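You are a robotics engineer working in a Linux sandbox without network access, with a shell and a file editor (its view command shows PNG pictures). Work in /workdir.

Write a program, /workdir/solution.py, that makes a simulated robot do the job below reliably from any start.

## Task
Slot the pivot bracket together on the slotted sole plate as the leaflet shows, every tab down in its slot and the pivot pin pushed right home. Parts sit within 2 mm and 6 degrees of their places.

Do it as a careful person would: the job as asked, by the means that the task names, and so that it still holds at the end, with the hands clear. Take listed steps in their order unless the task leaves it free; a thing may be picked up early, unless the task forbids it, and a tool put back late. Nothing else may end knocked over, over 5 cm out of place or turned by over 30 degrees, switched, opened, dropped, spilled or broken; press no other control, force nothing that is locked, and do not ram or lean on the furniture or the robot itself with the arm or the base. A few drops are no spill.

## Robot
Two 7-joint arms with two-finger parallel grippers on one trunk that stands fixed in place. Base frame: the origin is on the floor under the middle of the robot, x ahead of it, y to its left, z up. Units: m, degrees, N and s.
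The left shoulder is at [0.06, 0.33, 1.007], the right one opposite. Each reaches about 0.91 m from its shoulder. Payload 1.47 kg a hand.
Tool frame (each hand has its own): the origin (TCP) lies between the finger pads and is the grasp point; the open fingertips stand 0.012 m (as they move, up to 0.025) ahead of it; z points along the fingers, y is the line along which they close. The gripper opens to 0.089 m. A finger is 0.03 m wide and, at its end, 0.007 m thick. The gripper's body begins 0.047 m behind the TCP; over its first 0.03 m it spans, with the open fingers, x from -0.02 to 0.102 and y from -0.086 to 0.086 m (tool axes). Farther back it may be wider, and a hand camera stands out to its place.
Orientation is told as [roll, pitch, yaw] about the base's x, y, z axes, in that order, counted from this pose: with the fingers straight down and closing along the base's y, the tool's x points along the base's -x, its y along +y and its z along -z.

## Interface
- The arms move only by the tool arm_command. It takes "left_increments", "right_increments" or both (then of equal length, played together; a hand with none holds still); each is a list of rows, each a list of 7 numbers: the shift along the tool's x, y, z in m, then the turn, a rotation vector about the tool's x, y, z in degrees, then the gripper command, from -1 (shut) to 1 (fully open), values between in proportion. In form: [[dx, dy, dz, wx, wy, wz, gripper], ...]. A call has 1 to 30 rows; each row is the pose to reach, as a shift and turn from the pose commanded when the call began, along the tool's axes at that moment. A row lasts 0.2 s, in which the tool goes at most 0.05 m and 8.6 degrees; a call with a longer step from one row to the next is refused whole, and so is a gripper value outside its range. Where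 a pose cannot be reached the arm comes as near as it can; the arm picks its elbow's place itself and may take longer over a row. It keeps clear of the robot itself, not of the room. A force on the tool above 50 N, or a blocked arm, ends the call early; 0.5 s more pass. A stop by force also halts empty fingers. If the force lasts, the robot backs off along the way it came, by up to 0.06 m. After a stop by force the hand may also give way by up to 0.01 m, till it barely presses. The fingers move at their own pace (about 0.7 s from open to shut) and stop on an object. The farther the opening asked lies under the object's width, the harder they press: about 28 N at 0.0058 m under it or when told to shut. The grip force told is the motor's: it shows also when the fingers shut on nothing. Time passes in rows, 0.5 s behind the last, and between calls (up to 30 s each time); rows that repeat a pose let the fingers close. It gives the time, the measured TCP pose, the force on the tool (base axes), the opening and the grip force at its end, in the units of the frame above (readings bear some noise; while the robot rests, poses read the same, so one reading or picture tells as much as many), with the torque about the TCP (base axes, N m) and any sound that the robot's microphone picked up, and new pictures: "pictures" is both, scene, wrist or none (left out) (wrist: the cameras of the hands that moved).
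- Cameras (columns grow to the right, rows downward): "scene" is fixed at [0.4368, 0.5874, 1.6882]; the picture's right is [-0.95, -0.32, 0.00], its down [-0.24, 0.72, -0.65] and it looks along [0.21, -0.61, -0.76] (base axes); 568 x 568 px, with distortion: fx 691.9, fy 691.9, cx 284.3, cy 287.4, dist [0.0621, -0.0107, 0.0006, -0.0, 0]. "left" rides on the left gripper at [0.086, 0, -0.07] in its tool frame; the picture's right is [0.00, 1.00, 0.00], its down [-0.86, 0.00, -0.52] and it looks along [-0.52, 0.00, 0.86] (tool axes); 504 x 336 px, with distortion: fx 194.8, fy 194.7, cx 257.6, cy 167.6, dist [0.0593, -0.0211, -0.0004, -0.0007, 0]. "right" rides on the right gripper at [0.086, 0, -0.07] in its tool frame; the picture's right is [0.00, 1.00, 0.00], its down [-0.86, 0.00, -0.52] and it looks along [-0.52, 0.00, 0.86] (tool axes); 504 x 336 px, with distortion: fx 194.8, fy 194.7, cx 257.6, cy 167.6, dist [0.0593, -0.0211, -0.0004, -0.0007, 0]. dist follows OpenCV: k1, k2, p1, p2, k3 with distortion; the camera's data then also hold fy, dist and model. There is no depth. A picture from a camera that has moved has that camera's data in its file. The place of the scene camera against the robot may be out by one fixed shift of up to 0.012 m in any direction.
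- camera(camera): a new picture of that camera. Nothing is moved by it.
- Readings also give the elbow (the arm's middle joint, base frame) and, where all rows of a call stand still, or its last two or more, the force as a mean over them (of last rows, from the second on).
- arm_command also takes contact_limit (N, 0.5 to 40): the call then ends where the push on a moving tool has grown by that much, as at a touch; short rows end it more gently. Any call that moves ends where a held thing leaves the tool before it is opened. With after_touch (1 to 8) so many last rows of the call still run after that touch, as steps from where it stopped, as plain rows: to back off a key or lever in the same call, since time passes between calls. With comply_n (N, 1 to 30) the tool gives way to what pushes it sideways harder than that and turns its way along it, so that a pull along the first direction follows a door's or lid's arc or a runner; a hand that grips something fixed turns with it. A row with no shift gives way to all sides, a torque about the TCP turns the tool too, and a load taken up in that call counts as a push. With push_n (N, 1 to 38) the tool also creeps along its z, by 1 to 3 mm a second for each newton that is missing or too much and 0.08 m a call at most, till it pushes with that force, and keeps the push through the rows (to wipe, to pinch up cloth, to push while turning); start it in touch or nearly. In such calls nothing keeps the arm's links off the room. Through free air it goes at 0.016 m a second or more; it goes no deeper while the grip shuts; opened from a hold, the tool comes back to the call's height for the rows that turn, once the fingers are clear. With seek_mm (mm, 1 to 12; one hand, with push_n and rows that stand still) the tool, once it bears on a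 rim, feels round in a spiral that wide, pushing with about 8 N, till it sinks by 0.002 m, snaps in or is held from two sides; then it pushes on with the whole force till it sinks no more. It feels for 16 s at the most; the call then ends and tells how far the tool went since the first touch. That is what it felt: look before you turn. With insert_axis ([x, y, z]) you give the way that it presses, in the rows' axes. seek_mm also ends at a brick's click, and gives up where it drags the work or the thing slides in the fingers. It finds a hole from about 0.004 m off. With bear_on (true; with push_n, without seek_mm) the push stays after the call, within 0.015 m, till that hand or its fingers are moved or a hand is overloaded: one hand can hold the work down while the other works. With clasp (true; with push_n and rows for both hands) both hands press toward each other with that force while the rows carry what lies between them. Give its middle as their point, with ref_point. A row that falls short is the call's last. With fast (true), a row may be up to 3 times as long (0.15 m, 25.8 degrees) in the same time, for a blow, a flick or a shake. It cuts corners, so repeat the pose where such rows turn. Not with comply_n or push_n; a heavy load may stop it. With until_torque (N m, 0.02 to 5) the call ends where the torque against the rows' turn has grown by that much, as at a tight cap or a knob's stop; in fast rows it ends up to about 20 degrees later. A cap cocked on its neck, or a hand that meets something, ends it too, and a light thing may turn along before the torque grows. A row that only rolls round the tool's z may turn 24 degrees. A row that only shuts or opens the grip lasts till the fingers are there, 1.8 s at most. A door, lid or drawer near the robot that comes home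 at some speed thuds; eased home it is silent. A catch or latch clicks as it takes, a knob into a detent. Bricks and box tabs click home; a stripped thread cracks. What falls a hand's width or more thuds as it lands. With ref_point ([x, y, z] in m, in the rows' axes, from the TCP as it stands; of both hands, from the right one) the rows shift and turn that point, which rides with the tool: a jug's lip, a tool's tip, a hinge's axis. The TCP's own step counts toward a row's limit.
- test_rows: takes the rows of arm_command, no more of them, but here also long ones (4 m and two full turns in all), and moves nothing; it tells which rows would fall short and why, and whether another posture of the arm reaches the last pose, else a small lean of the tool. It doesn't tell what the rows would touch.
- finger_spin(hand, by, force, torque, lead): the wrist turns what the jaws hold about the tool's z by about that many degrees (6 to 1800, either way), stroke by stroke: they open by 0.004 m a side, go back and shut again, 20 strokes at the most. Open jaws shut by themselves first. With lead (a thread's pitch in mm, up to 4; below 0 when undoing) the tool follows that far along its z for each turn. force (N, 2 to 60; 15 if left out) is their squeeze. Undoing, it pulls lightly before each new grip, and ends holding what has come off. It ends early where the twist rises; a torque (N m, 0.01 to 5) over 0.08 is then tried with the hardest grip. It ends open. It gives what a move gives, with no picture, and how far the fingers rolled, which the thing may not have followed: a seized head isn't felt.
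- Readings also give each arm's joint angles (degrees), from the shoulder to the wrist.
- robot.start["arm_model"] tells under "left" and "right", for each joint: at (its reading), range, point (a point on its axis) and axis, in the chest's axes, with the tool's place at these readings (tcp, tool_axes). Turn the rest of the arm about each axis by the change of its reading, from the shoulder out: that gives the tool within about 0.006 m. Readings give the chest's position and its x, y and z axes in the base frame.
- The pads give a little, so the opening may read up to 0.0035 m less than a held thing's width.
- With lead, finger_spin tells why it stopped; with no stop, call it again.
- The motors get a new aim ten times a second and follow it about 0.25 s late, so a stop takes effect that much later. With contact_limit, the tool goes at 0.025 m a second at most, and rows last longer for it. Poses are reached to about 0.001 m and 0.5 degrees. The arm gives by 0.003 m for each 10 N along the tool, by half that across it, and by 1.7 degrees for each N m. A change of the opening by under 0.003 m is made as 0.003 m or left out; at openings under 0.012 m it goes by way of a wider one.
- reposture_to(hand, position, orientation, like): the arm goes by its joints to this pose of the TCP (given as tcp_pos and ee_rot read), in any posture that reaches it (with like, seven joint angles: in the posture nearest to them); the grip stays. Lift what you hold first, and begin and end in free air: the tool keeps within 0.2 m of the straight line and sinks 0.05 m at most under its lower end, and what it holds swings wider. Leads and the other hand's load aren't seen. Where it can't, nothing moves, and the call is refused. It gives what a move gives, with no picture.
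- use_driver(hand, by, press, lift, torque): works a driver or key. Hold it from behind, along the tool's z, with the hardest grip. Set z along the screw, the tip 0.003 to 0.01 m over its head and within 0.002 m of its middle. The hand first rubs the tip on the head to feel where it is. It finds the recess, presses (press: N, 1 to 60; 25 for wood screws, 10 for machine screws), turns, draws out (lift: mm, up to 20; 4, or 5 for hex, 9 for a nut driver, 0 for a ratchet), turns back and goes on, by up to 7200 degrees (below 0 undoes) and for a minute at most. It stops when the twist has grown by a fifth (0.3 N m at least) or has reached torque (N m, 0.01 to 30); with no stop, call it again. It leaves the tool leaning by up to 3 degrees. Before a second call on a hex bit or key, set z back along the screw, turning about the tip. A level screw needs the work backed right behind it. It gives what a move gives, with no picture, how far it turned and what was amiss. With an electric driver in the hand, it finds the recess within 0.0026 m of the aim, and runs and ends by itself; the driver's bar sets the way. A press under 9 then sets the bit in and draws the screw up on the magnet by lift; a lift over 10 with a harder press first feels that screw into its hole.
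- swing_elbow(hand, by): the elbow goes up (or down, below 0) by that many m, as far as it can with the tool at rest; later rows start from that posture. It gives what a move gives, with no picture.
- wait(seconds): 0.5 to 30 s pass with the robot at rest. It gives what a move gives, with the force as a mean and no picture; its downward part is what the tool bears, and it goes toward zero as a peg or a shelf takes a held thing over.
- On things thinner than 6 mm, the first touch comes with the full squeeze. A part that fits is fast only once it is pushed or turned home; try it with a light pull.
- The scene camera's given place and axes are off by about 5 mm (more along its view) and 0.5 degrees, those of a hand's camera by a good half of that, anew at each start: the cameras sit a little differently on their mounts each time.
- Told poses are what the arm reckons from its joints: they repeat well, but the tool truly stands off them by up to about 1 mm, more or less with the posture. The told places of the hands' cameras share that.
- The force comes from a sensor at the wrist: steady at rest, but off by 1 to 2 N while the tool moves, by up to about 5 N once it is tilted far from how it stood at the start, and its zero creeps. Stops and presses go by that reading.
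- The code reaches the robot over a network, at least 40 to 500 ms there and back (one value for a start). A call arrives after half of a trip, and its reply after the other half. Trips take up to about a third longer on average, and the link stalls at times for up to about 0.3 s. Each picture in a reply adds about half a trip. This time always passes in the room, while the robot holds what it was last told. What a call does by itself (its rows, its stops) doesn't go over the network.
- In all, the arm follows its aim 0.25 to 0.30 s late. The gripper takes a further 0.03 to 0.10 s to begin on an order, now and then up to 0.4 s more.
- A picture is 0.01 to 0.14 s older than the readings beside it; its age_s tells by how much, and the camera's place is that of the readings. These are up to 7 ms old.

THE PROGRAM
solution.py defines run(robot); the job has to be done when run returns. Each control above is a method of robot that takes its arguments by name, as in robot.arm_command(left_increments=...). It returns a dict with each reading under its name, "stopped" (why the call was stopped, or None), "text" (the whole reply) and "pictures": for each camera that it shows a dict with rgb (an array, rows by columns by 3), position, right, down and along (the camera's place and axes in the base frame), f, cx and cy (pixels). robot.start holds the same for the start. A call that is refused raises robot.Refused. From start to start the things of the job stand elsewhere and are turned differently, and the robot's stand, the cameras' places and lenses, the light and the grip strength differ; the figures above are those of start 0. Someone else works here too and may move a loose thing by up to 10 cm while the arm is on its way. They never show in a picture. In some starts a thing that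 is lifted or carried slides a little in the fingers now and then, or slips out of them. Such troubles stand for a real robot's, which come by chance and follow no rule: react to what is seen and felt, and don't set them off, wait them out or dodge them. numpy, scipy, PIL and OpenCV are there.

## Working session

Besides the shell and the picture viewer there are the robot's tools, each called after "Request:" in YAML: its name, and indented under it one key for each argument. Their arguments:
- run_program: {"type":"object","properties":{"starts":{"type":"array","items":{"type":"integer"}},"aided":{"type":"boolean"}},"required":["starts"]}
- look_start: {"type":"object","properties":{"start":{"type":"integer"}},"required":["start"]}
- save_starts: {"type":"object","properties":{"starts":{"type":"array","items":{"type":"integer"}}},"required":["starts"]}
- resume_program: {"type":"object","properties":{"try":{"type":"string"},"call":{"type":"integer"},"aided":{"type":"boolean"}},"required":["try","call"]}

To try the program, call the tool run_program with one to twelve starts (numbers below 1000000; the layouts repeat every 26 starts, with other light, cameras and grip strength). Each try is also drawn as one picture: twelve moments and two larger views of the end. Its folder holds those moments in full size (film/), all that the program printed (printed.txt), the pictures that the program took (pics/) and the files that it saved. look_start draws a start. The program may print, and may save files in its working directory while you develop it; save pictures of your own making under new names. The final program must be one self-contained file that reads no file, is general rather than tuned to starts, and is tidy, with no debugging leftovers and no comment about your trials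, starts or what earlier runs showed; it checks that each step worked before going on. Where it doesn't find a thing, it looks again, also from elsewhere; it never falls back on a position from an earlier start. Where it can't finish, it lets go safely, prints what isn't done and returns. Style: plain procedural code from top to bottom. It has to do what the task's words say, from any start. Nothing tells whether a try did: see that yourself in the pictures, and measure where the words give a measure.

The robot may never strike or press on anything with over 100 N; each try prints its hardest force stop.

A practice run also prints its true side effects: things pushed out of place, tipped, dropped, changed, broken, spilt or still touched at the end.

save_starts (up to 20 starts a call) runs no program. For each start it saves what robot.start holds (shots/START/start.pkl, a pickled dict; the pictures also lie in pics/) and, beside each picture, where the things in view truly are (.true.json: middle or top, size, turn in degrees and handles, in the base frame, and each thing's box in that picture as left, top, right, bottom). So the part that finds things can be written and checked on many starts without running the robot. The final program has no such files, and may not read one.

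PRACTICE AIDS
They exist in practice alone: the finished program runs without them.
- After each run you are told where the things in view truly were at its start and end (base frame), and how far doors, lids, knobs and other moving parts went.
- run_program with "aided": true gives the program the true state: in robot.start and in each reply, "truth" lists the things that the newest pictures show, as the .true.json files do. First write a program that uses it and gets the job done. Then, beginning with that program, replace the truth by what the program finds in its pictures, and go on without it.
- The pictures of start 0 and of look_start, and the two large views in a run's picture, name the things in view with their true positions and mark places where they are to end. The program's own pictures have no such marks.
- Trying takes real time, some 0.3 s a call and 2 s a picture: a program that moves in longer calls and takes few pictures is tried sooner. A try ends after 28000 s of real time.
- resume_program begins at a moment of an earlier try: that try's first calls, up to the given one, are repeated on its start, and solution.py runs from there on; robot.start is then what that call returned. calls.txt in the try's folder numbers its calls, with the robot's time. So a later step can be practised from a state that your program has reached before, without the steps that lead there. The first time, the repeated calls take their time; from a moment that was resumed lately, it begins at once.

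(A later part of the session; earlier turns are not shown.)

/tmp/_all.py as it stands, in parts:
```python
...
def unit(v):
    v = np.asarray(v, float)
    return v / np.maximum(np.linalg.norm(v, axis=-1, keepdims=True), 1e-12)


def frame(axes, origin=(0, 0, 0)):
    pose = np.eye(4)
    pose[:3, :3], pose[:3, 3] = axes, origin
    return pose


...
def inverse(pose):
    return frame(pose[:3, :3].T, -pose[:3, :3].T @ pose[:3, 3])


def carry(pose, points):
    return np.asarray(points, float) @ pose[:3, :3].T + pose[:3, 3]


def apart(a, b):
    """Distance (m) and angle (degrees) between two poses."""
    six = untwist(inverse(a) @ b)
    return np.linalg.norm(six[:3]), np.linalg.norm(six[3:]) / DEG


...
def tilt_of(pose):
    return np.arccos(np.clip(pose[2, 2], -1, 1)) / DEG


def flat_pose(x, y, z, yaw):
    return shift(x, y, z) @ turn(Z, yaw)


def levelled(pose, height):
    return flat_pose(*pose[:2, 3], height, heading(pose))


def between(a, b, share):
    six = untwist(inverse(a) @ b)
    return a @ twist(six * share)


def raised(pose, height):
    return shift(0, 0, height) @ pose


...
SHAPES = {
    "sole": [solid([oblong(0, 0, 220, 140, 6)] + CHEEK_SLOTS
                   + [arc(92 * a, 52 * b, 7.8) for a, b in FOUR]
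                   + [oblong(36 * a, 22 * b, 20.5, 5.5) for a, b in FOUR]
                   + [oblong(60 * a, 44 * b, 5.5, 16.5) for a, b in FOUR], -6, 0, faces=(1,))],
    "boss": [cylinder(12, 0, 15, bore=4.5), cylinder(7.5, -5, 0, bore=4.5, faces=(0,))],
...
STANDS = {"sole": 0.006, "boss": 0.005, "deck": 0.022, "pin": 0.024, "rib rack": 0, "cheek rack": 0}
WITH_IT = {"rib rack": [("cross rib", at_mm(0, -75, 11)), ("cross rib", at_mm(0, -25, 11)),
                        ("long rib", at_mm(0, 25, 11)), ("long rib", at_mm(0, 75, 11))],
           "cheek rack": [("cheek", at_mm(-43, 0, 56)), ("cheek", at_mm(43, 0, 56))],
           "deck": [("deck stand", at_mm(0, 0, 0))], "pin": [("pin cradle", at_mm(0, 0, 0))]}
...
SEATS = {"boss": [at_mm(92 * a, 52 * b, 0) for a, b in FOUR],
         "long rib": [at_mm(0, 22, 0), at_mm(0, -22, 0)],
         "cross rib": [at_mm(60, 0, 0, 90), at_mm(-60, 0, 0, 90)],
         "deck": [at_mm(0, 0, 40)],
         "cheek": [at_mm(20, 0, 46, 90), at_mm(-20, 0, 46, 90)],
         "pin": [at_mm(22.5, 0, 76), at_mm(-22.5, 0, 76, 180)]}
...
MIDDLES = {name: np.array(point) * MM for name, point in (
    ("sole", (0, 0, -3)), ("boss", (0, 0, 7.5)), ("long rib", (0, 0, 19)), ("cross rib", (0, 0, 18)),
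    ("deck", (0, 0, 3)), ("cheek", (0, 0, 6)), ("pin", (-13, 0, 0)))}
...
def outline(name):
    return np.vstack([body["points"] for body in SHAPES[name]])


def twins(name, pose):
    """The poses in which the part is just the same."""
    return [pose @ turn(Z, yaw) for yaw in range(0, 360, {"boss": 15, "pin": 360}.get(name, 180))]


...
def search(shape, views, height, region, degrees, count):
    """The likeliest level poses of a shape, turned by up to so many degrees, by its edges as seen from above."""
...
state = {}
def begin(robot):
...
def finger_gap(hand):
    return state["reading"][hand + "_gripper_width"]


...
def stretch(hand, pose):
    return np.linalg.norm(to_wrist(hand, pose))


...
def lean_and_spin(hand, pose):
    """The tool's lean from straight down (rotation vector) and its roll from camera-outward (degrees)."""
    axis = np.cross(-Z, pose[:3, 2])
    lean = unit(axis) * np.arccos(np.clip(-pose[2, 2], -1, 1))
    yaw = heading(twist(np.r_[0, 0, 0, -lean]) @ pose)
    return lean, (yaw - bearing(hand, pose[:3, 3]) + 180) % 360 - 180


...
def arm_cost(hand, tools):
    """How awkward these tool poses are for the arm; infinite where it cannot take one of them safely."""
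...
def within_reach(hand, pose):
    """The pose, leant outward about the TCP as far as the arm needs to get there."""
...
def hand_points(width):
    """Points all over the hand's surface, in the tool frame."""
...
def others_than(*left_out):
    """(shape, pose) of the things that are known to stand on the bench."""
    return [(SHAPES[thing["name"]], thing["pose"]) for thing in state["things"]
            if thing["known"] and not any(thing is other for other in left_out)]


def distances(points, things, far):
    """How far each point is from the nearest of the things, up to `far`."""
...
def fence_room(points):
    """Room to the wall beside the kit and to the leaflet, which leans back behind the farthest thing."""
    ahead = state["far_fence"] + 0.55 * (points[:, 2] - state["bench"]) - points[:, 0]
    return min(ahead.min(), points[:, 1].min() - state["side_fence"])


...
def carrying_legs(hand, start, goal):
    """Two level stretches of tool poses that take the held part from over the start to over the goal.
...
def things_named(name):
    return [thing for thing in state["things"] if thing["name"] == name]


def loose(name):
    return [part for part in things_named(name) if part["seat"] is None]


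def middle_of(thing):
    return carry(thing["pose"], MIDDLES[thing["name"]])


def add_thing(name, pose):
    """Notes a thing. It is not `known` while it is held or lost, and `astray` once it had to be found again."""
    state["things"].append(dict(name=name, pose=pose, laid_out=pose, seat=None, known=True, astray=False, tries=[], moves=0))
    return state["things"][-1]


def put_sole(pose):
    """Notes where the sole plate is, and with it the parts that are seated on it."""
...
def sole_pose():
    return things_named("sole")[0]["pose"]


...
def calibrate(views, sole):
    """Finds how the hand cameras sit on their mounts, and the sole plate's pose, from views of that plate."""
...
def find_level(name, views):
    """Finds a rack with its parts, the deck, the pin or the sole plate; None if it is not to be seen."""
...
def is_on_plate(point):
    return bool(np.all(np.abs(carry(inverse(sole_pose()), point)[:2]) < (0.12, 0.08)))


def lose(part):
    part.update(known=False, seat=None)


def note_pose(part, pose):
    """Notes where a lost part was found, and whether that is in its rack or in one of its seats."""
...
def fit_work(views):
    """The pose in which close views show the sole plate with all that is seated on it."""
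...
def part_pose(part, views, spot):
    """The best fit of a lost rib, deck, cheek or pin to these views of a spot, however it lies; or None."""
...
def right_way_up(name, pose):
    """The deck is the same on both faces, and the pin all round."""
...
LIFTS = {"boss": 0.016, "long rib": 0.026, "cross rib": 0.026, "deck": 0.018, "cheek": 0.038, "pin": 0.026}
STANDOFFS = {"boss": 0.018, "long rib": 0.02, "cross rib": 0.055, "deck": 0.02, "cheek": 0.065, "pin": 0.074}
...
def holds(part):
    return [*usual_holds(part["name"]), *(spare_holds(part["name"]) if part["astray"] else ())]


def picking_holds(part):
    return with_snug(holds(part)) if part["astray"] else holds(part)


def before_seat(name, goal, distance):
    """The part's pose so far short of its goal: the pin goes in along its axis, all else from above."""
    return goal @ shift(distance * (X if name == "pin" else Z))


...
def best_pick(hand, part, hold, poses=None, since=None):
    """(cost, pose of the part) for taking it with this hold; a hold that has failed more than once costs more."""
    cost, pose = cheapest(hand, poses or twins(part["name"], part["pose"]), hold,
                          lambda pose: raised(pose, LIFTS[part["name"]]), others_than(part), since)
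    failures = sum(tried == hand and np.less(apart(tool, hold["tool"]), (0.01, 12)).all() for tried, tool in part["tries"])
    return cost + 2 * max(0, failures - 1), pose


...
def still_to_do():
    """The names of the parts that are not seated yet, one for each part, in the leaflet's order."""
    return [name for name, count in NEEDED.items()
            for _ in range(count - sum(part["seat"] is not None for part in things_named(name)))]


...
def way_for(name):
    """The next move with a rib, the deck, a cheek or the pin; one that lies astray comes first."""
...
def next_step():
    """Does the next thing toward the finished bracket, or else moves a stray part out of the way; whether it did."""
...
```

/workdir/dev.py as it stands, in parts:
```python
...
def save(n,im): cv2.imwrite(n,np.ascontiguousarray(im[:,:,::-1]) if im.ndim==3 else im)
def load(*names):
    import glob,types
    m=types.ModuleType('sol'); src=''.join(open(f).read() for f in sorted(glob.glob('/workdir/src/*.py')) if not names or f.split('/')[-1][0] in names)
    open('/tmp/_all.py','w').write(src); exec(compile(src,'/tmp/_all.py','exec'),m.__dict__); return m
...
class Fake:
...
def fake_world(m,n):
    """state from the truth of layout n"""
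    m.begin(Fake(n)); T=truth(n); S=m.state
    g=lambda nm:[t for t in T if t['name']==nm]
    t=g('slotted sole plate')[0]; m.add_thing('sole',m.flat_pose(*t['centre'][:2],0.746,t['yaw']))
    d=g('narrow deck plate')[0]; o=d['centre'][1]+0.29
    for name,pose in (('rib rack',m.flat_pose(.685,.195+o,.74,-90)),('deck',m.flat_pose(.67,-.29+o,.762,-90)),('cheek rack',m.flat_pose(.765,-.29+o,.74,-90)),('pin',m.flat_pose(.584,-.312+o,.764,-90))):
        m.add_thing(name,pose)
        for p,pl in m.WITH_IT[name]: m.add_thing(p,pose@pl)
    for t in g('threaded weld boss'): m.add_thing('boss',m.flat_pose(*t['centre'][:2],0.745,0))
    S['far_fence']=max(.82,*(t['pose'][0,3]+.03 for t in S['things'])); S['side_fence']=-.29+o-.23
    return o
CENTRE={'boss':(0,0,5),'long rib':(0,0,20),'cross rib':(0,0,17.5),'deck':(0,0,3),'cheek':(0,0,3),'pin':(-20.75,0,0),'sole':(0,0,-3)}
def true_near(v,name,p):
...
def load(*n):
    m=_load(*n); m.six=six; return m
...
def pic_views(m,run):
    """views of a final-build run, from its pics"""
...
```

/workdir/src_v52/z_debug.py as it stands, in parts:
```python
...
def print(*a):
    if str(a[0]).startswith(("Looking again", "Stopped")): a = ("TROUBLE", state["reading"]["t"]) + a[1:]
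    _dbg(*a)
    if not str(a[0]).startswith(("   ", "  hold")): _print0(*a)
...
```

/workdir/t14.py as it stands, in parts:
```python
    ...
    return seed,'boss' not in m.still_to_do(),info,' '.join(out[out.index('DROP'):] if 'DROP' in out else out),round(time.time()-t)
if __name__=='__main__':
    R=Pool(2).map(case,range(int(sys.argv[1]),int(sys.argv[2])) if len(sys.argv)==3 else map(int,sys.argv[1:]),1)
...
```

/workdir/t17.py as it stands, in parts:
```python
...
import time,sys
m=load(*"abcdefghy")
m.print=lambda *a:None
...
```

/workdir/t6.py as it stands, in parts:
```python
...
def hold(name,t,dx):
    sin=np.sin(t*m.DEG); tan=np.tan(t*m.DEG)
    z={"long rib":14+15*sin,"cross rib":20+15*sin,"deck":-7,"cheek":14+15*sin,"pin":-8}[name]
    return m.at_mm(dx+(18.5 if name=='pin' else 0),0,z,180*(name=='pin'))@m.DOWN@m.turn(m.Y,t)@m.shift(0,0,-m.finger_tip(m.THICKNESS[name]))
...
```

View /workdir/v/a.png

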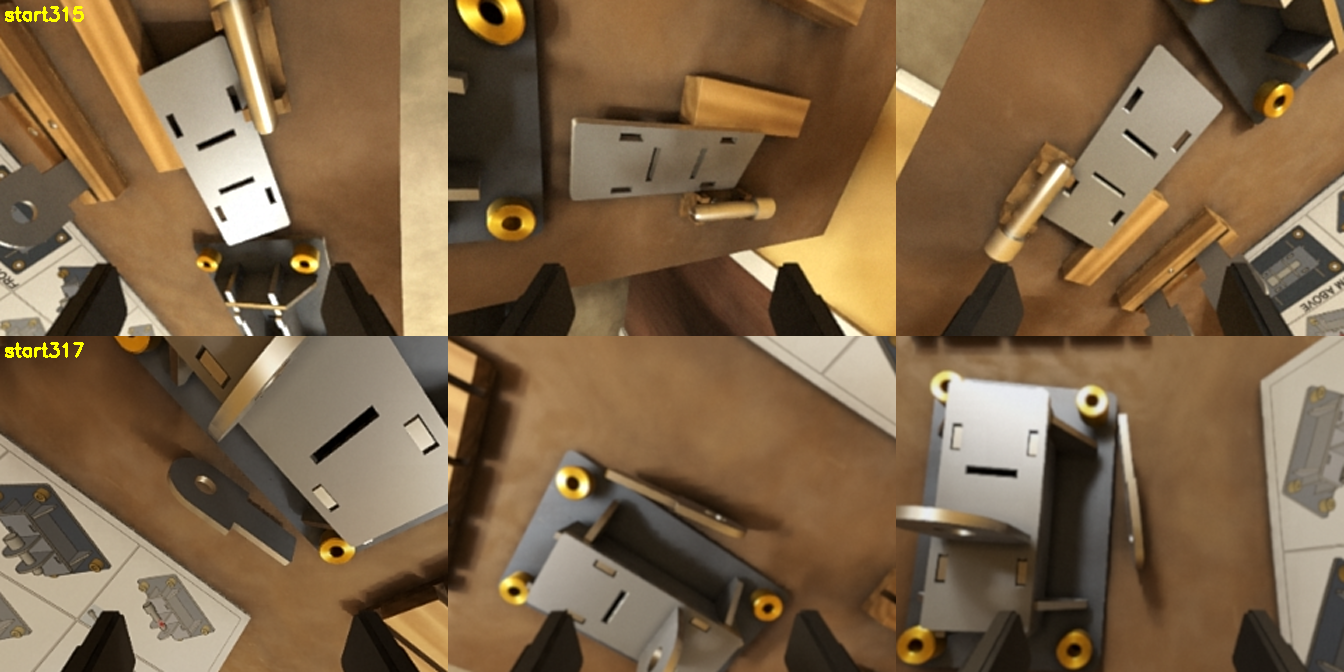

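```bash
cd /workdir && cat >> dev.py <<'E'
def rebuild(m,run,sole,seated):
    """state of a final-build run from its pics; sole=(x,y,yaw); seated = {name: [seat indices]}"""
    m.begin(Fake(int(run.split('start')[1]))); S=m.state; V=pic_views(m,run)
    P=m.search(m.SHAPES['sole'],V[:8],.746,m.BENCH_AREA,180,1)[0]
    P=m.calibrate(V[:16],P)
    for v in V: v['pose']=v['tool']@S['mount'][v['hand']]
    S['bench']=P[2,3]-.006; m.add_thing('sole',P)
    for name in ("rib rack", "deck", "cheek rack", "pin"):
        pose=m.levelled(m.find_level(name,V[:16]),S['bench']+m.STANDS[name]); m.add_thing(name,pose)
        for o,pl in m.WITH_IT[name]: m.add_thing(o,pose@pl)
    for k in range(4): m.add_thing('boss',P)
    S['side_fence']=m.things_named('cheek rack')[0]['pose'][1,3]-.23
    for n,ks in seated.items():
        for t,k in zip(m.things_named(n),ks): t['seat']=m.SEATS[n][k]
    m.put_sole(m.flat_pose(sole[0],sole[1],P[2,3],sole[2])); S.update(plate_near=True,bosses_were_in=True)
    return V
def dump(m,name): pickle.dump({k:v for k,v in m.state.items() if k in('things','bench','side_fence','far_fence','plate_near','bosses_were_in','mount')},open(f'/workdir/v/{name}.pkl','wb'))
def undump(m,name): m.begin(Fake(0)); m.state.update(pickle.load(open(f'/workdir/v/{name}.pkl','rb')))
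E
cat > q.py <<'E'
from dev import *
m=load(*"abcdefghy"); 
base={'boss':[0,1,2,3],'long rib':[0,1],'cross rib':[0,1]}
for run,sole,seated,name,p in (('053_start315',(.641,-.023,-91),base,'deck',(.626,-.224,.755)),('053_start317',(.671,.018,-97),dict(base,deck=[0],cheek=[0]),'cheek',(.757,.027,.766))):
    V=rebuild(m,run,sole,seated); S=m.state
    part=m.loose(name)[0]; m.lose(part)
    m.put_sole(m.levelled(m.fit_work(V[-6:]),m.sole_pose()[2,3]))
    f=m.part_pose(part,V[-6:],np.array(p))
    m.note_pose(part,m.right_way_up(name,f['pose'])); print(part['pose'],S['bench'],S['far_fence'])
    dump(m,run)
    w=m.way_for(name); print(w and (w['cost'],w['hand'],w['goal'][:3,3]))
    for h in m.HANDS:
        r=sorted((m.best_pick(h,part,hold)[0]+hold['cost']) for hold in m.picking_holds(part)); print(h,np.round(r[:6],1))
E
python3 q.py
```

```text
   sole fit 0.68 4602 [ 0.75 -0.68 -0.33  0.02 -0.04  0.09]
  part seen deck [ 0.63 -0.22] 6 5555 [0.73, 0.73, 0.73, 0.73, 0.73, 0.73, 0.73, 0.73] (2252, array([ 0.62, -0.23,  0.75]), 160)
[[-0.04 -0.94 -0.35  0.63]
 [ 1.   -0.04 -0.   -0.22]
 [-0.01 -0.35  0.94  0.75]
 [ 0.    0.    0.    1.  ]] 0.7395292590789735 0.82
None
left [inf inf inf inf inf inf]
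right [inf inf inf inf inf inf]
   sole fit 0.59 6306 [-0.34 -0.67  0.29  0.06  0.11 -0.39]
  part seen cheek [0.76 0.03] 6 7009 [0.67, 0.67, 0.67, 0.67, 0.67, 0.67, 0.67, 0.67] (1124, array([0.76, 0.03, 0.77]), 90)
[[ 0.    1.    0.04  0.76]
 [-0.    0.04 -1.    0.03]
 [-1.    0.    0.    0.77]
 [ 0.    0.    0.    1.  ]] 0.7402119312686719 0.82
None
left [inf inf inf inf inf inf]
right [inf inf inf inf inf inf]
```

```bash
cd /workdir && cat > q.py <<'E'
from dev import *
m=load(*"abcdefghy"); 
for run,name in (('053_start315','deck'),('053_start317','cheek')):
    undump(m,run); part=[p for p in m.loose(name) if p['astray']][0]; things=m.others_than(part)
    names=[t['name'] for t in m.state['things'] if t['known'] and t is not part]
    print(run)
    for hold in m.holds(part):
        for pose in m.twins(name,part['pose']):
            tool=pose@hold['tool']
            if m.tilt_of(tool)<=118: continue
            c=[m.arm_cost(h,[tool,m.raised(tool,m.LIFTS[name])]) for h in m.HANDS]
            if min(c)==np.inf: 
                if name=='cheek': print('   arm',tool[:3,2].round(2),[round(m.stretch(h,tool),3) for h in m.HANDS],[round(m.lean_and_spin(h,tool)[1]) for h in m.HANDS])
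                continue
            pts=m.carry(tool,m.hand_points(hold['width']+.007))
            d={n:round(m.distances(pts,[t],.008).min()*1e3,1) for n,t in zip(names,things)}
            print('  ',tool[:3,3].round(3).tolist(),tool[:3,2].round(2).tolist(),np.round(c,1),'bench %.1f'%((pts[:,2].min()-m.state['bench'])*1e3),'fence %.0f'%(m.fence_room(pts)*1e3),{n:v for n,v in d.items() if v<2})
E
python3 q.py | sed 's/np.float64//g' | cut -c1-170 | head -70
```

```text
053_start315
   [0.624, -0.221, 0.759] [0.35, -0.17, -0.92] [inf 1.4] bench -15.4 fence 158 {'deck stand': (0.0)}
   [0.624, -0.219, 0.758] [0.35, -0.26, -0.9] [inf  1.] bench -17.1 fence 157 {'deck stand': (0.0)}
   [0.62, -0.234, 0.77] [0.35, -0.26, -0.9] [inf  1.] bench -4.5 fence 168 {'deck stand': (1.6), 'pin': (0.0), 'pin cradle': (0.0)}
   [0.618, -0.234, 0.775] [0.35, -0.26, -0.9] [inf 0.9] bench -0.0 fence 172 {'pin': (0.0), 'pin cradle': (0.0)}
   [0.621, -0.264, 0.771] [0.35, -0.26, -0.9] [inf 1.1] bench -4.1 fence 167 {'deck stand': (0.0), 'pin': (0.0), 'pin cradle': (0.0)}
   [0.619, -0.264, 0.775] [0.35, -0.26, -0.9] [inf 1.1] bench 0.4 fence 169 {'pin': (0.0), 'pin cradle': (0.0)}
   [0.619, -0.204, 0.77] [0.35, -0.26, -0.9] [inf 0.8] bench -4.9 fence 169 {}
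   [0.617, -0.204, 0.775] [0.35, -0.26, -0.9] [inf 0.8] bench -0.4 fence 173 {}
   [0.62, -0.234, 0.77] [0.35, -0.26, -0.9] [inf 0.7] bench -4.5 fence 168 {'deck stand': (1.5), 'pin': (0.0), 'pin cradle': (0.0)}
   [0.618, -0.234, 0.775] [0.35, -0.26, -0.9] [inf 0.6] bench -0.0 fence 172 {'pin': (0.0), 'pin cradle': (0.0)}
   [0.619, -0.204, 0.77] [0.35, -0.26, -0.9] [inf 0.5] bench -4.9 fence 169 {}
   [0.617, -0.204, 0.775] [0.35, -0.26, -0.9] [inf 0.4] bench -0.4 fence 173 {}
   [0.621, -0.264, 0.771] [0.35, -0.26, -0.9] [inf 0.9] bench -4.1 fence 167 {'deck stand': (0.0), 'pin': (0.0), 'pin cradle': (0.0)}
   [0.619, -0.264, 0.775] [0.35, -0.26, -0.9] [inf 0.8] bench 0.4 fence 171 {'pin': (0.0), 'pin cradle': (0.0)}
   [0.619, -0.222, 0.772] [0.28, 0.5, -0.82] [inf  1.] bench -4.6 fence 115 {'pin': (0.2)}
   [0.619, -0.227, 0.772] [0.32, -0.5, -0.8] [inf 0.7] bench -4.7 fence 168 {'pin': (0.0), 'pin cradle': (0.0)}
   [0.617, -0.222, 0.776] [0.28, 0.5, -0.82] [inf  1.] bench -0.1 fence 115 {'pin': (1.9)}
   [0.617, -0.227, 0.776] [0.32, -0.5, -0.8] [inf 0.7] bench -0.2 fence 172 {'pin': (0.0), 'pin cradle': (1.6)}
   [0.618, -0.192, 0.771] [0.28, 0.5, -0.82] [inf 1.3] bench -5.0 fence 145 {}
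   [0.62, -0.257, 0.772] [0.32, -0.5, -0.8] [inf 0.6] bench -4.2 fence 167 {'deck stand': (0.0), 'pin': (0.0), 'pin cradle': (0.0)}
   [0.616, -0.192, 0.776] [0.28, 0.5, -0.82] [inf 1.2] bench -0.5 fence 145 {}
   [0.619, -0.257, 0.777] [0.32, -0.5, -0.8] [inf 0.6] bench 0.3 fence 171 {'pin': (0.0), 'pin cradle': (0.0)}
   [0.62, -0.252, 0.772] [0.28, 0.5, -0.82] [inf 0.8] bench -4.2 fence 85 {'deck stand': (0.0), 'pin': (0.0), 'pin cradle': (0.0)}
   [0.618, -0.197, 0.771] [0.32, -0.5, -0.8] [inf 0.7] bench -5.1 fence 169 {}
   [0.618, -0.252, 0.777] [0.28, 0.5, -0.82] [inf 0.8] bench 0.3 fence 85 {'pin': (0.0), 'pin cradle': (0.0)}
   [0.616, -0.197, 0.776] [0.32, -0.5, -0.8] [inf 0.7] bench -0.6 fence 173 {}
   [0.619, -0.227, 0.772] [0.32, -0.5, -0.8] [inf 0.3] bench -4.7 fence 168 {'long rib': (0.0), 'pin': (0.0), 'pin cradle': (0.0)}
   [0.619, -0.222, 0.772] [0.28, 0.5, -0.82] [inf 1.1] bench -4.6 fence 122 {'pin': (0.2)}
   [0.617, -0.227, 0.776] [0.32, -0.5, -0.8] [inf 0.3] bench -0.2 fence 172 {'long rib': (0.8), 'pin': (0.0), 'pin cradle': (1.4)}
   [0.617, -0.222, 0.776] [0.28, 0.5, -0.82] [inf 1.1] bench -0.1 fence 122 {}
   [0.618, -0.197, 0.771] [0.32, -0.5, -0.8] [inf 0.2] bench -5.1 fence 169 {'long rib': (0.0)}
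   [0.62, -0.252, 0.772] [0.28, 0.5, -0.82] [inf 0.8] bench -4.2 fence 92 {'deck stand': (0.0), 'pin': (0.0), 'pin cradle': (0.0)}
   [0.616, -0.197, 0.776] [0.32, -0.5, -0.8] [inf 0.2] bench -0.6 fence 173 {'long rib': (0.0)}
   [0.618, -0.252, 0.777] [0.28, 0.5, -0.82] [inf 0.8] bench 0.3 fence 92 {'pin': (0.0), 'pin cradle': (0.0)}
   [0.62, -0.257, 0.772] [0.32, -0.5, -0.8] [inf 0.3] bench -4.2 fence 167 {'deck stand': (0.0), 'pin': (0.0), 'pin cradle': (0.0)}
   [0.618, -0.192, 0.771] [0.28, 0.5, -0.82] [inf 1.4] bench -5.0 fence 152 {}
   [0.619, -0.257, 0.777] [0.32, -0.5, -0.8] [inf 0.3] bench 0.3 fence 171 {'pin': (0.0), 'pin cradle': (0.0)}
   [0.616, -0.192, 0.776] [0.28, 0.5, -0.82] [inf 1.4] bench -0.5 fence 152 {}
053_start317
   arm [-0.03  0.86 -0.5 ] [(0.84), (0.649)] [-61, -112]
   arm [-0.03  0.82 -0.58] [(0.829), (0.647)] [-62, -112]
   arm [-0.01  0.26 -0.97] [(0.723), (0.677)] [117, 66]
   arm [-0.01  0.26 -0.97] [(0.723), (0.677)] [-63, -114]
   arm [-0.01  0.26 -0.97] [(0.701), (0.692)] [114, 64]
   arm [-0.01  0.26 -0.97] [(0.701), (0.692)] [-66, -116]
   arm [ 0. -0. -1.] [(0.689), (0.703)] [117, 66]
   arm [-0.02  0.5  -0.87] [(0.761), (0.658)] [-62, -113]
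   arm [ 0. -0. -1.] [(0.67), (0.722)] [114, 63]
   arm [-0.02  0.5  -0.87] [(0.736), (0.67)] [-65, -116]
   arm [-0.02  0.5  -0.87] [(0.761), (0.658)] [118, 67]
   arm [ 0. -0. -1.] [(0.689), (0.703)] [-63, -114]
   arm [-0.02  0.5  -0.87] [(0.736), (0.67)] [115, 64]
   arm [ 0. -0. -1.] [(0.67), (0.722)] [-66, -117]
   arm [ 0.01 -0.26 -0.97] [(0.66), (0.735)] [116, 66]
   arm [-0.03  0.7  -0.71] [(0.799), (0.648)] [-62, -113]
   arm [ 0.01 -0.26 -0.97] [(0.644), (0.757)] [113, 63]
   arm [-0.03  0.7  -0.71] [(0.772), (0.658)] [-65, -116]
   arm [-0.03  0.7  -0.71] [(0.799), (0.648)] [118, 67]
   arm [ 0.01 -0.26 -0.97] [(0.66), (0.735)] [-64, -114]
   arm [-0.03  0.7  -0.71] [(0.772), (0.658)] [115, 64]
   arm [ 0.01 -0.26 -0.97] [(0.644), (0.757)] [-67, -117]
```

```bash
cd /workdir && cat t10.py && cat > dsim.py <<'E'
"""my own rough rigid-body drop model, for offline planner coverage"""
from dev import *
from scipy.ndimage import map_coordinates
LO=np.array([.44,-.68,.73]); RES=.001; DIM=(520,1100,130)
def signed(body):
    if 'sd' not in body:
        s=cv2.dilate(body['section'].astype(np.uint8),np.ones((3,3),np.uint8))
        body['sd']=(cv2.distanceTransform(1-s,cv2.DIST_L2,5)-cv2.distanceTransform(s,cv2.DIST_L2,5))*.25
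    return body['sd']
def body_sdf(m,body,local):
    sd=signed(body); b=np.clip(local[:,:2],body['low'][:2]-.5,body['high'][:2]+.5); c=np.round((b-body['corner'])/.25).astype(int)
    d2=sd[np.minimum(c[:,1],sd.shape[0]-1),np.minimum(c[:,0],sd.shape[1]-1)]+np.linalg.norm(local[:,:2]-b,axis=1); dz=np.maximum(body['low'][2]-local[:,2],local[:,2]-body['high'][2])
    return (np.hypot(np.maximum(d2,0),np.maximum(dz,0))+np.minimum(np.maximum(d2,dz),0))*1e-3
def field(m,things):
    F=np.empty(DIM,np.float32); F[:]=np.minimum(LO[2]+np.arange(DIM[2])*RES-m.state['bench'],.004)
    for shape,pose in things:
        for b in shape:
            P=pose@b['place']; C=m.carry(P,np.array(list(m.itertools.product(*zip(b['low'],b['high']))))*1e-3)
            a=np.clip(((C.min(0)-.004-LO)/RES).astype(int),0,DIM); e=np.clip(((C.max(0)+.005-LO)/RES).astype(int),0,DIM)
            G=np.stack(np.meshgrid(*[np.arange(i,j) for i,j in zip(a,e)],indexing='ij'),-1); sh=G.shape[:3]
            if min(sh)==0: continue
            d=body_sdf(m,b,m.carry(m.inverse(P),LO+G.reshape(-1,3)*RES)*1e3).reshape(sh)
            s=tuple(slice(i,j) for i,j in zip(a,e)); F[s]=np.minimum(F[s],d)
    return F
_B={}
def body_points(m,name):
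    if name not in _B:
        pts,vol=[m.outline(name)],[]
        for b in m.SHAPES[name]:
            G=np.stack(np.meshgrid(*[np.linspace(l,h,max(2,int((h-l)/3.2)+1)) for l,h in zip(b['low'],b['high'])],indexing='ij'),-1).reshape(-1,3)
            d=body_sdf(m,b,G); pts.append(m.carry(b['place'],G[(d<2e-4)&(d>-8e-4)]*1e-3)); vol.append(m.carry(b['place'],G[d<2e-4]*1e-3))
        v=np.vstack(vol)-m.MIDDLES[name]; _B[name]=(np.vstack(pts)-m.MIDDLES[name],np.eye(3)*(v*v).sum(1).mean()-v.T@v/len(v))
    return _B[name]
OFF=np.array([[0,0,0],[.5,0,0],[0,.5,0],[0,0,.5],[-.5,0,0],[0,-.5,0],[0,0,-.5]])
def drop(m,F,name,pose,v=(0,0,0),w=(0,0,0),mu=.4,T=1.5):
    P,I=body_points(m,name); Ii=np.linalg.inv(I); R=pose[:3,:3].copy(); x=m.carry(pose,m.MIDDLES[name]); v=np.array(v,float); w=np.array(w,float); dt=3e-4; still=0; top=np.array(DIM)-1
    for k in range(int(T/dt)):
        if k%8==0:
            c=np.clip(np.round((x+P@R.T-LO)/RES).astype(int),0,top); N=P[F[c[:,0],c[:,1],c[:,2]]<min(.0039,.0012+8*dt*(np.linalg.norm(v)+.08*np.linalg.norm(w)))]
            if len(N)>250: N=N[np.argsort(map_coordinates(F,((x+N@R.T-LO)/RES).T,order=1,mode='nearest'))[:250]]
            if x[0]<.47: return None
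        v[2]-=9.81*dt
        if len(N):
            r=N@R.T; g=(x+r-LO)/RES; d=map_coordinates(F,g.T,order=1,mode='nearest'); i=d<0
            if i.any():
                r,d,g=r[i],d[i],g[i]; q=map_coordinates(F,(g[:,None]+OFF[1:]).reshape(-1,3).T,order=1,mode='nearest').reshape(-1,6); n=m.unit(q[:,:3]-q[:,3:])
                u=v+np.cross(w,r); un=(u*n).sum(1); ut=u-un[:,None]*n; sh=(-d)/(-d).sum()
                fn=np.maximum(0,-d*2.5e5-un*300)*sh; s=np.linalg.norm(ut,axis=1)+1e-9
                f=fn[:,None]*n-ut/s[:,None]*np.minimum(mu*fn,s/dt*.25*sh)[:,None]
                v+=f.sum(0)*dt; w+=R@Ii@R.T@np.cross(r,f).sum(0)*dt; w*=1-dt*1.5
        x+=v*dt; R=cv2.Rodrigues(w*dt)[0]@R
        still=still+1 if np.linalg.norm(v)<.008 and np.linalg.norm(w)<.25 else 0
        if still>350: break
    return m.frame(R,x-R@m.MIDDLES[name])
E
cat > d1.py <<'E'
"""make a stock of dropped states: python3 d1.py layouts..."""
from dsim import *
import sys,copy,time
m=load(*"abcdefghy"); m.print=lambda *a:None
for n in map(int,sys.argv[1:]):
    fake_world(m,n); S=m.state; rng=np.random.default_rng(n); out=[]; t0=time.time()
    def carry_out(w):
        p,h=w['part'],w['hand']; name=p['name']
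        if name!='boss' and 'meeting' not in w:
            q=m.inverse(w['hold']['tool']); m.lose(p); S['held'][h]=(p,q); S['reading']=dict(S['reading'],**{h+'_gripper_width':w['hold']['width']}); S['opening'][h]=0
            a=m.within_reach(h,m.raised(w['pose']@w['hold']['tool'],m.LIFTS[name])); b=m.before_seat(name,w['goal'],m.STANDOFFS[name])@w['hold']['tool']
            path=[m.raised(a,-.01),a]+[t for l in m.carrying_legs(h,a,b) for t in l]+[b]; S['held'].clear()
            L=np.r_[0,np.cumsum([m.apart(u,v)[0] for u,v in zip(path,path[1:])])]; F=field(m,m.others_than())
            for s in (np.arange(3)+rng.uniform(0,1,3))/3*L[-1]:
                k=np.searchsorted(L,s)-1; P=m.between(path[k],path[k+1],(s-L[k])/(L[k+1]-L[k]))@q
                e=drop(m,F,name,P,m.unit((path[k+1]-path[k])[:3,3])*.08,rng.normal(0,.7,3))
                out.append(dict(n=n,name=name,index=[t is p for t in S['things']].index(True),pose=e,state=copy.deepcopy({k:S[k] for k in('things','bench','side_fence','far_fence','plate_near','bosses_were_in')})))
        p['pose']=w['goal']; p['known']=True
        if m.is_on_plate(w['goal'][:3,3]): p['seat']=m.inverse(m.sole_pose())@w['goal']
    m.carry_out=carry_out; m.slide_plate=lambda route,paths:m.put_sole(route[-1])
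    while m.still_to_do() and m.next_step(): pass
    pickle.dump(out,open(f'v/drops{n}.pkl','wb'))
    print(n,len(out),' '.join('%s%s'%(o['name'][:2],'X' if o['pose'] is None else round(m.tilt_of(o['pose']))) for o in out),'%ds'%(time.time()-t0),flush=True)
E
export OMP_NUM_THREADS=1 OPENBLAS_NUM_THREADS=1; python3 d1.py 0 1
```

```text
"""offline: play the whole plan on true layouts"""
from dev import *
import time,sys
m=load(*"abcdefghy")
m.print=lambda *a:None
for n in map(int,sys.argv[1:]):
    fake_world(m,n); S=m.state; out=[]
    def carry_out(w):
        p=w['part']; p['pose']=w['goal']
        on=m.is_on_plate(w['goal'][:3,3])
        if on: p['seat']=m.inverse(m.sole_pose())@w['goal']
        out.append('%s%s%s:%.1f'%(p['name'][:2] ,'' if on else '>','R' if 'meeting' in w else '',w['cost']))
    def slide(route,paths):
        out.append('slide(%.2f %.2f %d)'%(*route[-1][:2,3],m.heading(route[-1]))); m.put_sole(route[-1])
    m.carry_out=carry_out; m.slide_plate=slide; t=time.time()
    while m.still_to_do() and m.next_step(): pass
    print(n,' '.join(out),'LEFT '+str(m.still_to_do()) if m.still_to_do() else '','%ds'%(time.time()-t),flush=True)
0 24 lo7 lo10 lo84 lo90 lo54 lo63 cr5 cr82 cr0 cr90 cr115 cr0 de0 de22 de0 ch90 ch90 ch82 ch90 ch90 ch94 pi60 pi15 pi33 45s
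1 24 lo6 lo90 lo90 lo0 lo58 lo90 cr82 cr79 cr54 cr7 cr112 cr119 de10 de6 de0 ch0 ch90 ch121 ch90 ch90 ch90 pi3 pi1 pi1 47s
```

```bash
cd /workdir && export OMP_NUM_THREADS=1 OPENBLAS_NUM_THREADS=1; cat > d2.py <<'E'
"""play the planner on dropped states: python3 d2.py TAG n[:k] ..."""
from dsim import *
import sys,copy,time
m=load(*"abcdefghy"); m.print=lambda *a:None
def cases(args):
    for a in args:
        n,*k=map(int,a.split(':')); D=pickle.load(open(f'v/drops{n}.pkl','rb'))
        for i in k or range(len(D)):
            if D[i]['pose'] is not None: yield f'{n}:{i}',D[i]
def setup(d):
    m.begin(Fake(d['n'])); m.state.update(copy.deepcopy(d['state'])); part=m.state['things'][d['index']]
    m.note_pose(part,m.right_way_up(d['name'],d['pose'])); return part
if __name__=='__main__':
  log=open(f'v/{sys.argv[1]}.txt','w')
  for tag,d in cases(sys.argv[2:]):
    part=setup(d); S=m.state; out=[]; t0=time.time(); c=m.middle_of(part); S['bosses_were_in']=True
    def settle(p,pose):
        e=drop(m,field(m,m.others_than(p)),p['name'],m.raised(pose,.0005)); m.lose(p)
        if e is not None: m.note_pose(p,m.right_way_up(p['name'],e))
    def carry_out(w):
        p=w['part']; on=m.is_on_plate(w['goal'][:3,3]) and 'touch' not in w
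        out.append('%s%s%s:%.1f'%('' if p is part else p['name'][:2],'' if on else 'D' if 'touch' in w else '>','R' if 'meeting' in w else '',w['cost']))
        if on: p.update(pose=w['goal'],seat=m.inverse(m.sole_pose())@w['goal'])
        else: settle(p,w['goal'])
    m.carry_out=carry_out
    while part['seat'] is None and part['known'] and len(out)<10 and m.next_step(): pass
    print(tag,d['name'].replace(' ','_'),'OK' if part['seat'] is not None else 'FAIL','%.3f %.3f %.3f'%tuple(c),round(m.tilt_of(d['pose'])),' '.join(out),'%ds'%(time.time()-t0),file=log,flush=True)
E
(python3 d1.py $(seq 2 2 25) > v/d1a.txt 2>&1; python3 d2.py A0 $(seq 0 2 25) > v/e0.txt 2>&1 ) & (python3 d1.py $(seq 3 2 25) > v/d1b.txt 2>&1;  python3 d2.py A1 $(seq 1 2 25) > v/e1.txt 2>&1) & wait; cat v/e0.txt v/e1.txt; cat v/A0.txt v/A1.txt | awk '{n[$2]++; if($3=="FAIL")f[$2]++} END{for(k in n)print k,f[k]+0,n[k]}'
```

```text
Still running in the background as job /tmp/bash_jobs.1000/275b4951c336 (pid 16260).
```

```bash
cd /workdir && wc -l v/A0.txt v/A1.txt; cat v/A0.txt v/A1.txt | awk '{n[$2]++; if($3=="FAIL")f[$2]++} END{for(k in n)print k,f[k]+0,n[k]}'; grep -h FAIL v/A0.txt v/A1.txt | head -50
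```

```text
  209 v/A0.txt
  221 v/A1.txt
  430 total
cross_rib 37 108
cheek 60 104
long_rib 51 113
pin 5 51
deck 8 54
0:5 long_rib FAIL 0.678 -0.014 0.758 63  2s
0:7 cross_rib FAIL 0.661 0.099 0.760 82 cr:1.2 2s
0:9 cross_rib FAIL 0.631 0.167 0.762 90  4s
0:15 cheek FAIL 0.804 -0.156 0.742 90 ch:3.2 3s
0:16 cheek FAIL 0.794 -0.146 0.742 90 ch:3.2 4s
0:17 cheek FAIL 0.754 0.036 0.757 82 ch:3.2 3s
0:18 cheek FAIL 0.756 -0.245 0.770 90  4s
0:19 cheek FAIL 0.733 -0.110 0.755 90  2s
0:21 pin FAIL 0.614 -0.282 0.751 60  3s
2:0 long_rib FAIL 0.731 0.228 0.762 90  5s
2:2 long_rib FAIL 0.639 0.052 0.748 90 lo:2.1 15s
2:3 long_rib FAIL 0.792 0.221 0.755 120  2s
2:4 long_rib FAIL 0.678 0.101 0.757 109  5s
2:5 long_rib FAIL 0.645 0.058 0.748 90  5s
2:6 cross_rib FAIL 0.632 0.224 0.762 90 cr:1.3 4s
2:8 cross_rib FAIL 0.515 0.054 0.747 85 cr:1.2 4s
2:9 cross_rib FAIL 0.646 0.205 0.762 90  3s
2:14 deck FAIL 0.644 0.030 0.794 7  7s
2:16 cheek FAIL 0.647 -0.128 0.742 90 ch:3.5 10s
2:18 cheek FAIL 0.673 -0.135 0.742 90  5s
4:1 long_rib FAIL 0.725 -0.006 0.742 90 lo:3.0 6s
4:2 long_rib FAIL 0.622 -0.088 0.748 90 lo:3.0 16s
4:4 long_rib FAIL 0.689 -0.025 0.758 55  2s
4:6 cross_rib FAIL 0.640 0.107 0.762 90 cr:1.0 4s
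4:9 cross_rib FAIL 0.658 0.105 0.762 90  4s
4:10 cross_rib FAIL 0.701 -0.041 0.747 95 >:5.5 4s
4:11 cross_rib FAIL 0.683 -0.139 0.762 110 >:3.3 4s
4:15 cheek FAIL 0.723 -0.205 0.745 89 ch:3.1 5s
4:17 cheek FAIL 0.683 -0.038 0.773 60 ch:3.1 3s
4:19 cheek FAIL 0.751 -0.135 0.742 90  4s
4:20 cheek FAIL 0.808 -0.153 0.742 90  2s
6:0 long_rib FAIL 0.682 0.143 0.774 62 lo:2.6 3s
6:3 long_rib FAIL 0.670 0.190 0.782 32  2s
6:5 long_rib FAIL 0.696 0.050 0.760 58  4s
6:9 cross_rib FAIL 0.641 0.090 0.756 97  3s
6:11 cross_rib FAIL 0.706 -0.071 0.773 116  1s
6:17 cheek FAIL 0.676 -0.022 0.794 90 ch:3.0 6s
6:20 cheek FAIL 0.800 -0.005 0.742 90  2s
8:0 long_rib FAIL 0.690 0.122 0.762 90 lo:2.8 6s
8:2 long_rib FAIL 0.688 -0.105 0.748 90 lo:2.8 8s
8:3 long_rib FAIL 0.800 0.144 0.753 115  1s
8:5 long_rib FAIL 0.689 -0.090 0.748 90  4s
8:9 cross_rib FAIL 0.657 0.103 0.762 90  3s
8:14 deck FAIL 0.663 -0.163 0.760 35  4s
8:15 cheek FAIL 0.821 -0.285 0.759 109 >:4.3 ch:3.2 9s
8:16 cheek FAIL 0.649 -0.208 0.742 90 ch:3.2 6s
8:17 cheek FAIL 0.704 -0.202 0.746 94 >:2.7 ch:3.2 10s
8:19 cheek FAIL 0.700 -0.217 0.746 87 >:1.7 7s
8:20 cheek FAIL 0.690 -0.206 0.746 93 >:2.4 9s
10:2 long_rib FAIL 0.640 -0.168 0.748 90 lo:3.5 11s
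```

```bash
cd /workdir && cat > d3.py <<'E'
"""draw dropped states"""
from d2 import *
def draw(part,tag,K=1100,hands=()):
    c=m.middle_of(part); W=260; im=np.full((W,W,3),245,np.uint8)
    px=lambda P:np.c_[W/2-(P[:,1]-c[1])*K,W/2-(P[:,0]-c[0])*K]
    L=[]
    for t in m.state['things']:
        for b in m.SHAPES[t['name']]:
            P=m.carry(t['pose'],b['points']); L+= [(p[2],q,t is part) for p,q in zip(P,px(P))]
    for x in (.5,.75): cv2.line(im,(0,int(W/2-(x-c[0])*K)),(W,int(W/2-(x-c[0])*K)),(200,200,255),1)
    for z,q,mine in sorted(L,key=lambda e:e[0]):
        g=int(np.clip((z-.74)/.06,0,1)*255); cv2.circle(im,tuple(map(int,q)),1,(255,g*.8,0) if mine else (0,g*.7,g),-1)
    for H in hands:
        for q in px(H[H[:,2]<.8]): cv2.circle(im,tuple(map(int,q)),0,(0,170,0),-1)
    cv2.putText(im,'%s %.2f %.2f %.3f'%(tag,*c),(2,12),0,.42,(0,0,0),1); cv2.rectangle(im,(0,0),(W-1,W-1),(0,0,0)); return im
def sheet(ims):
    ims=ims+[ims[0]*0]*(-len(ims)%5); save('v/a.png',np.vstack([np.hstack(ims[k:k+5]) for k in range(0,len(ims),5)]))
if __name__=='__main__': sheet([draw(setup(d),tag) for tag,d in cases(sys.argv[1:])])
E
python3 d3.py $(grep -h FAIL v/A0.txt | head -25 | cut -d' ' -f1)
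```

```text
(no output)
```

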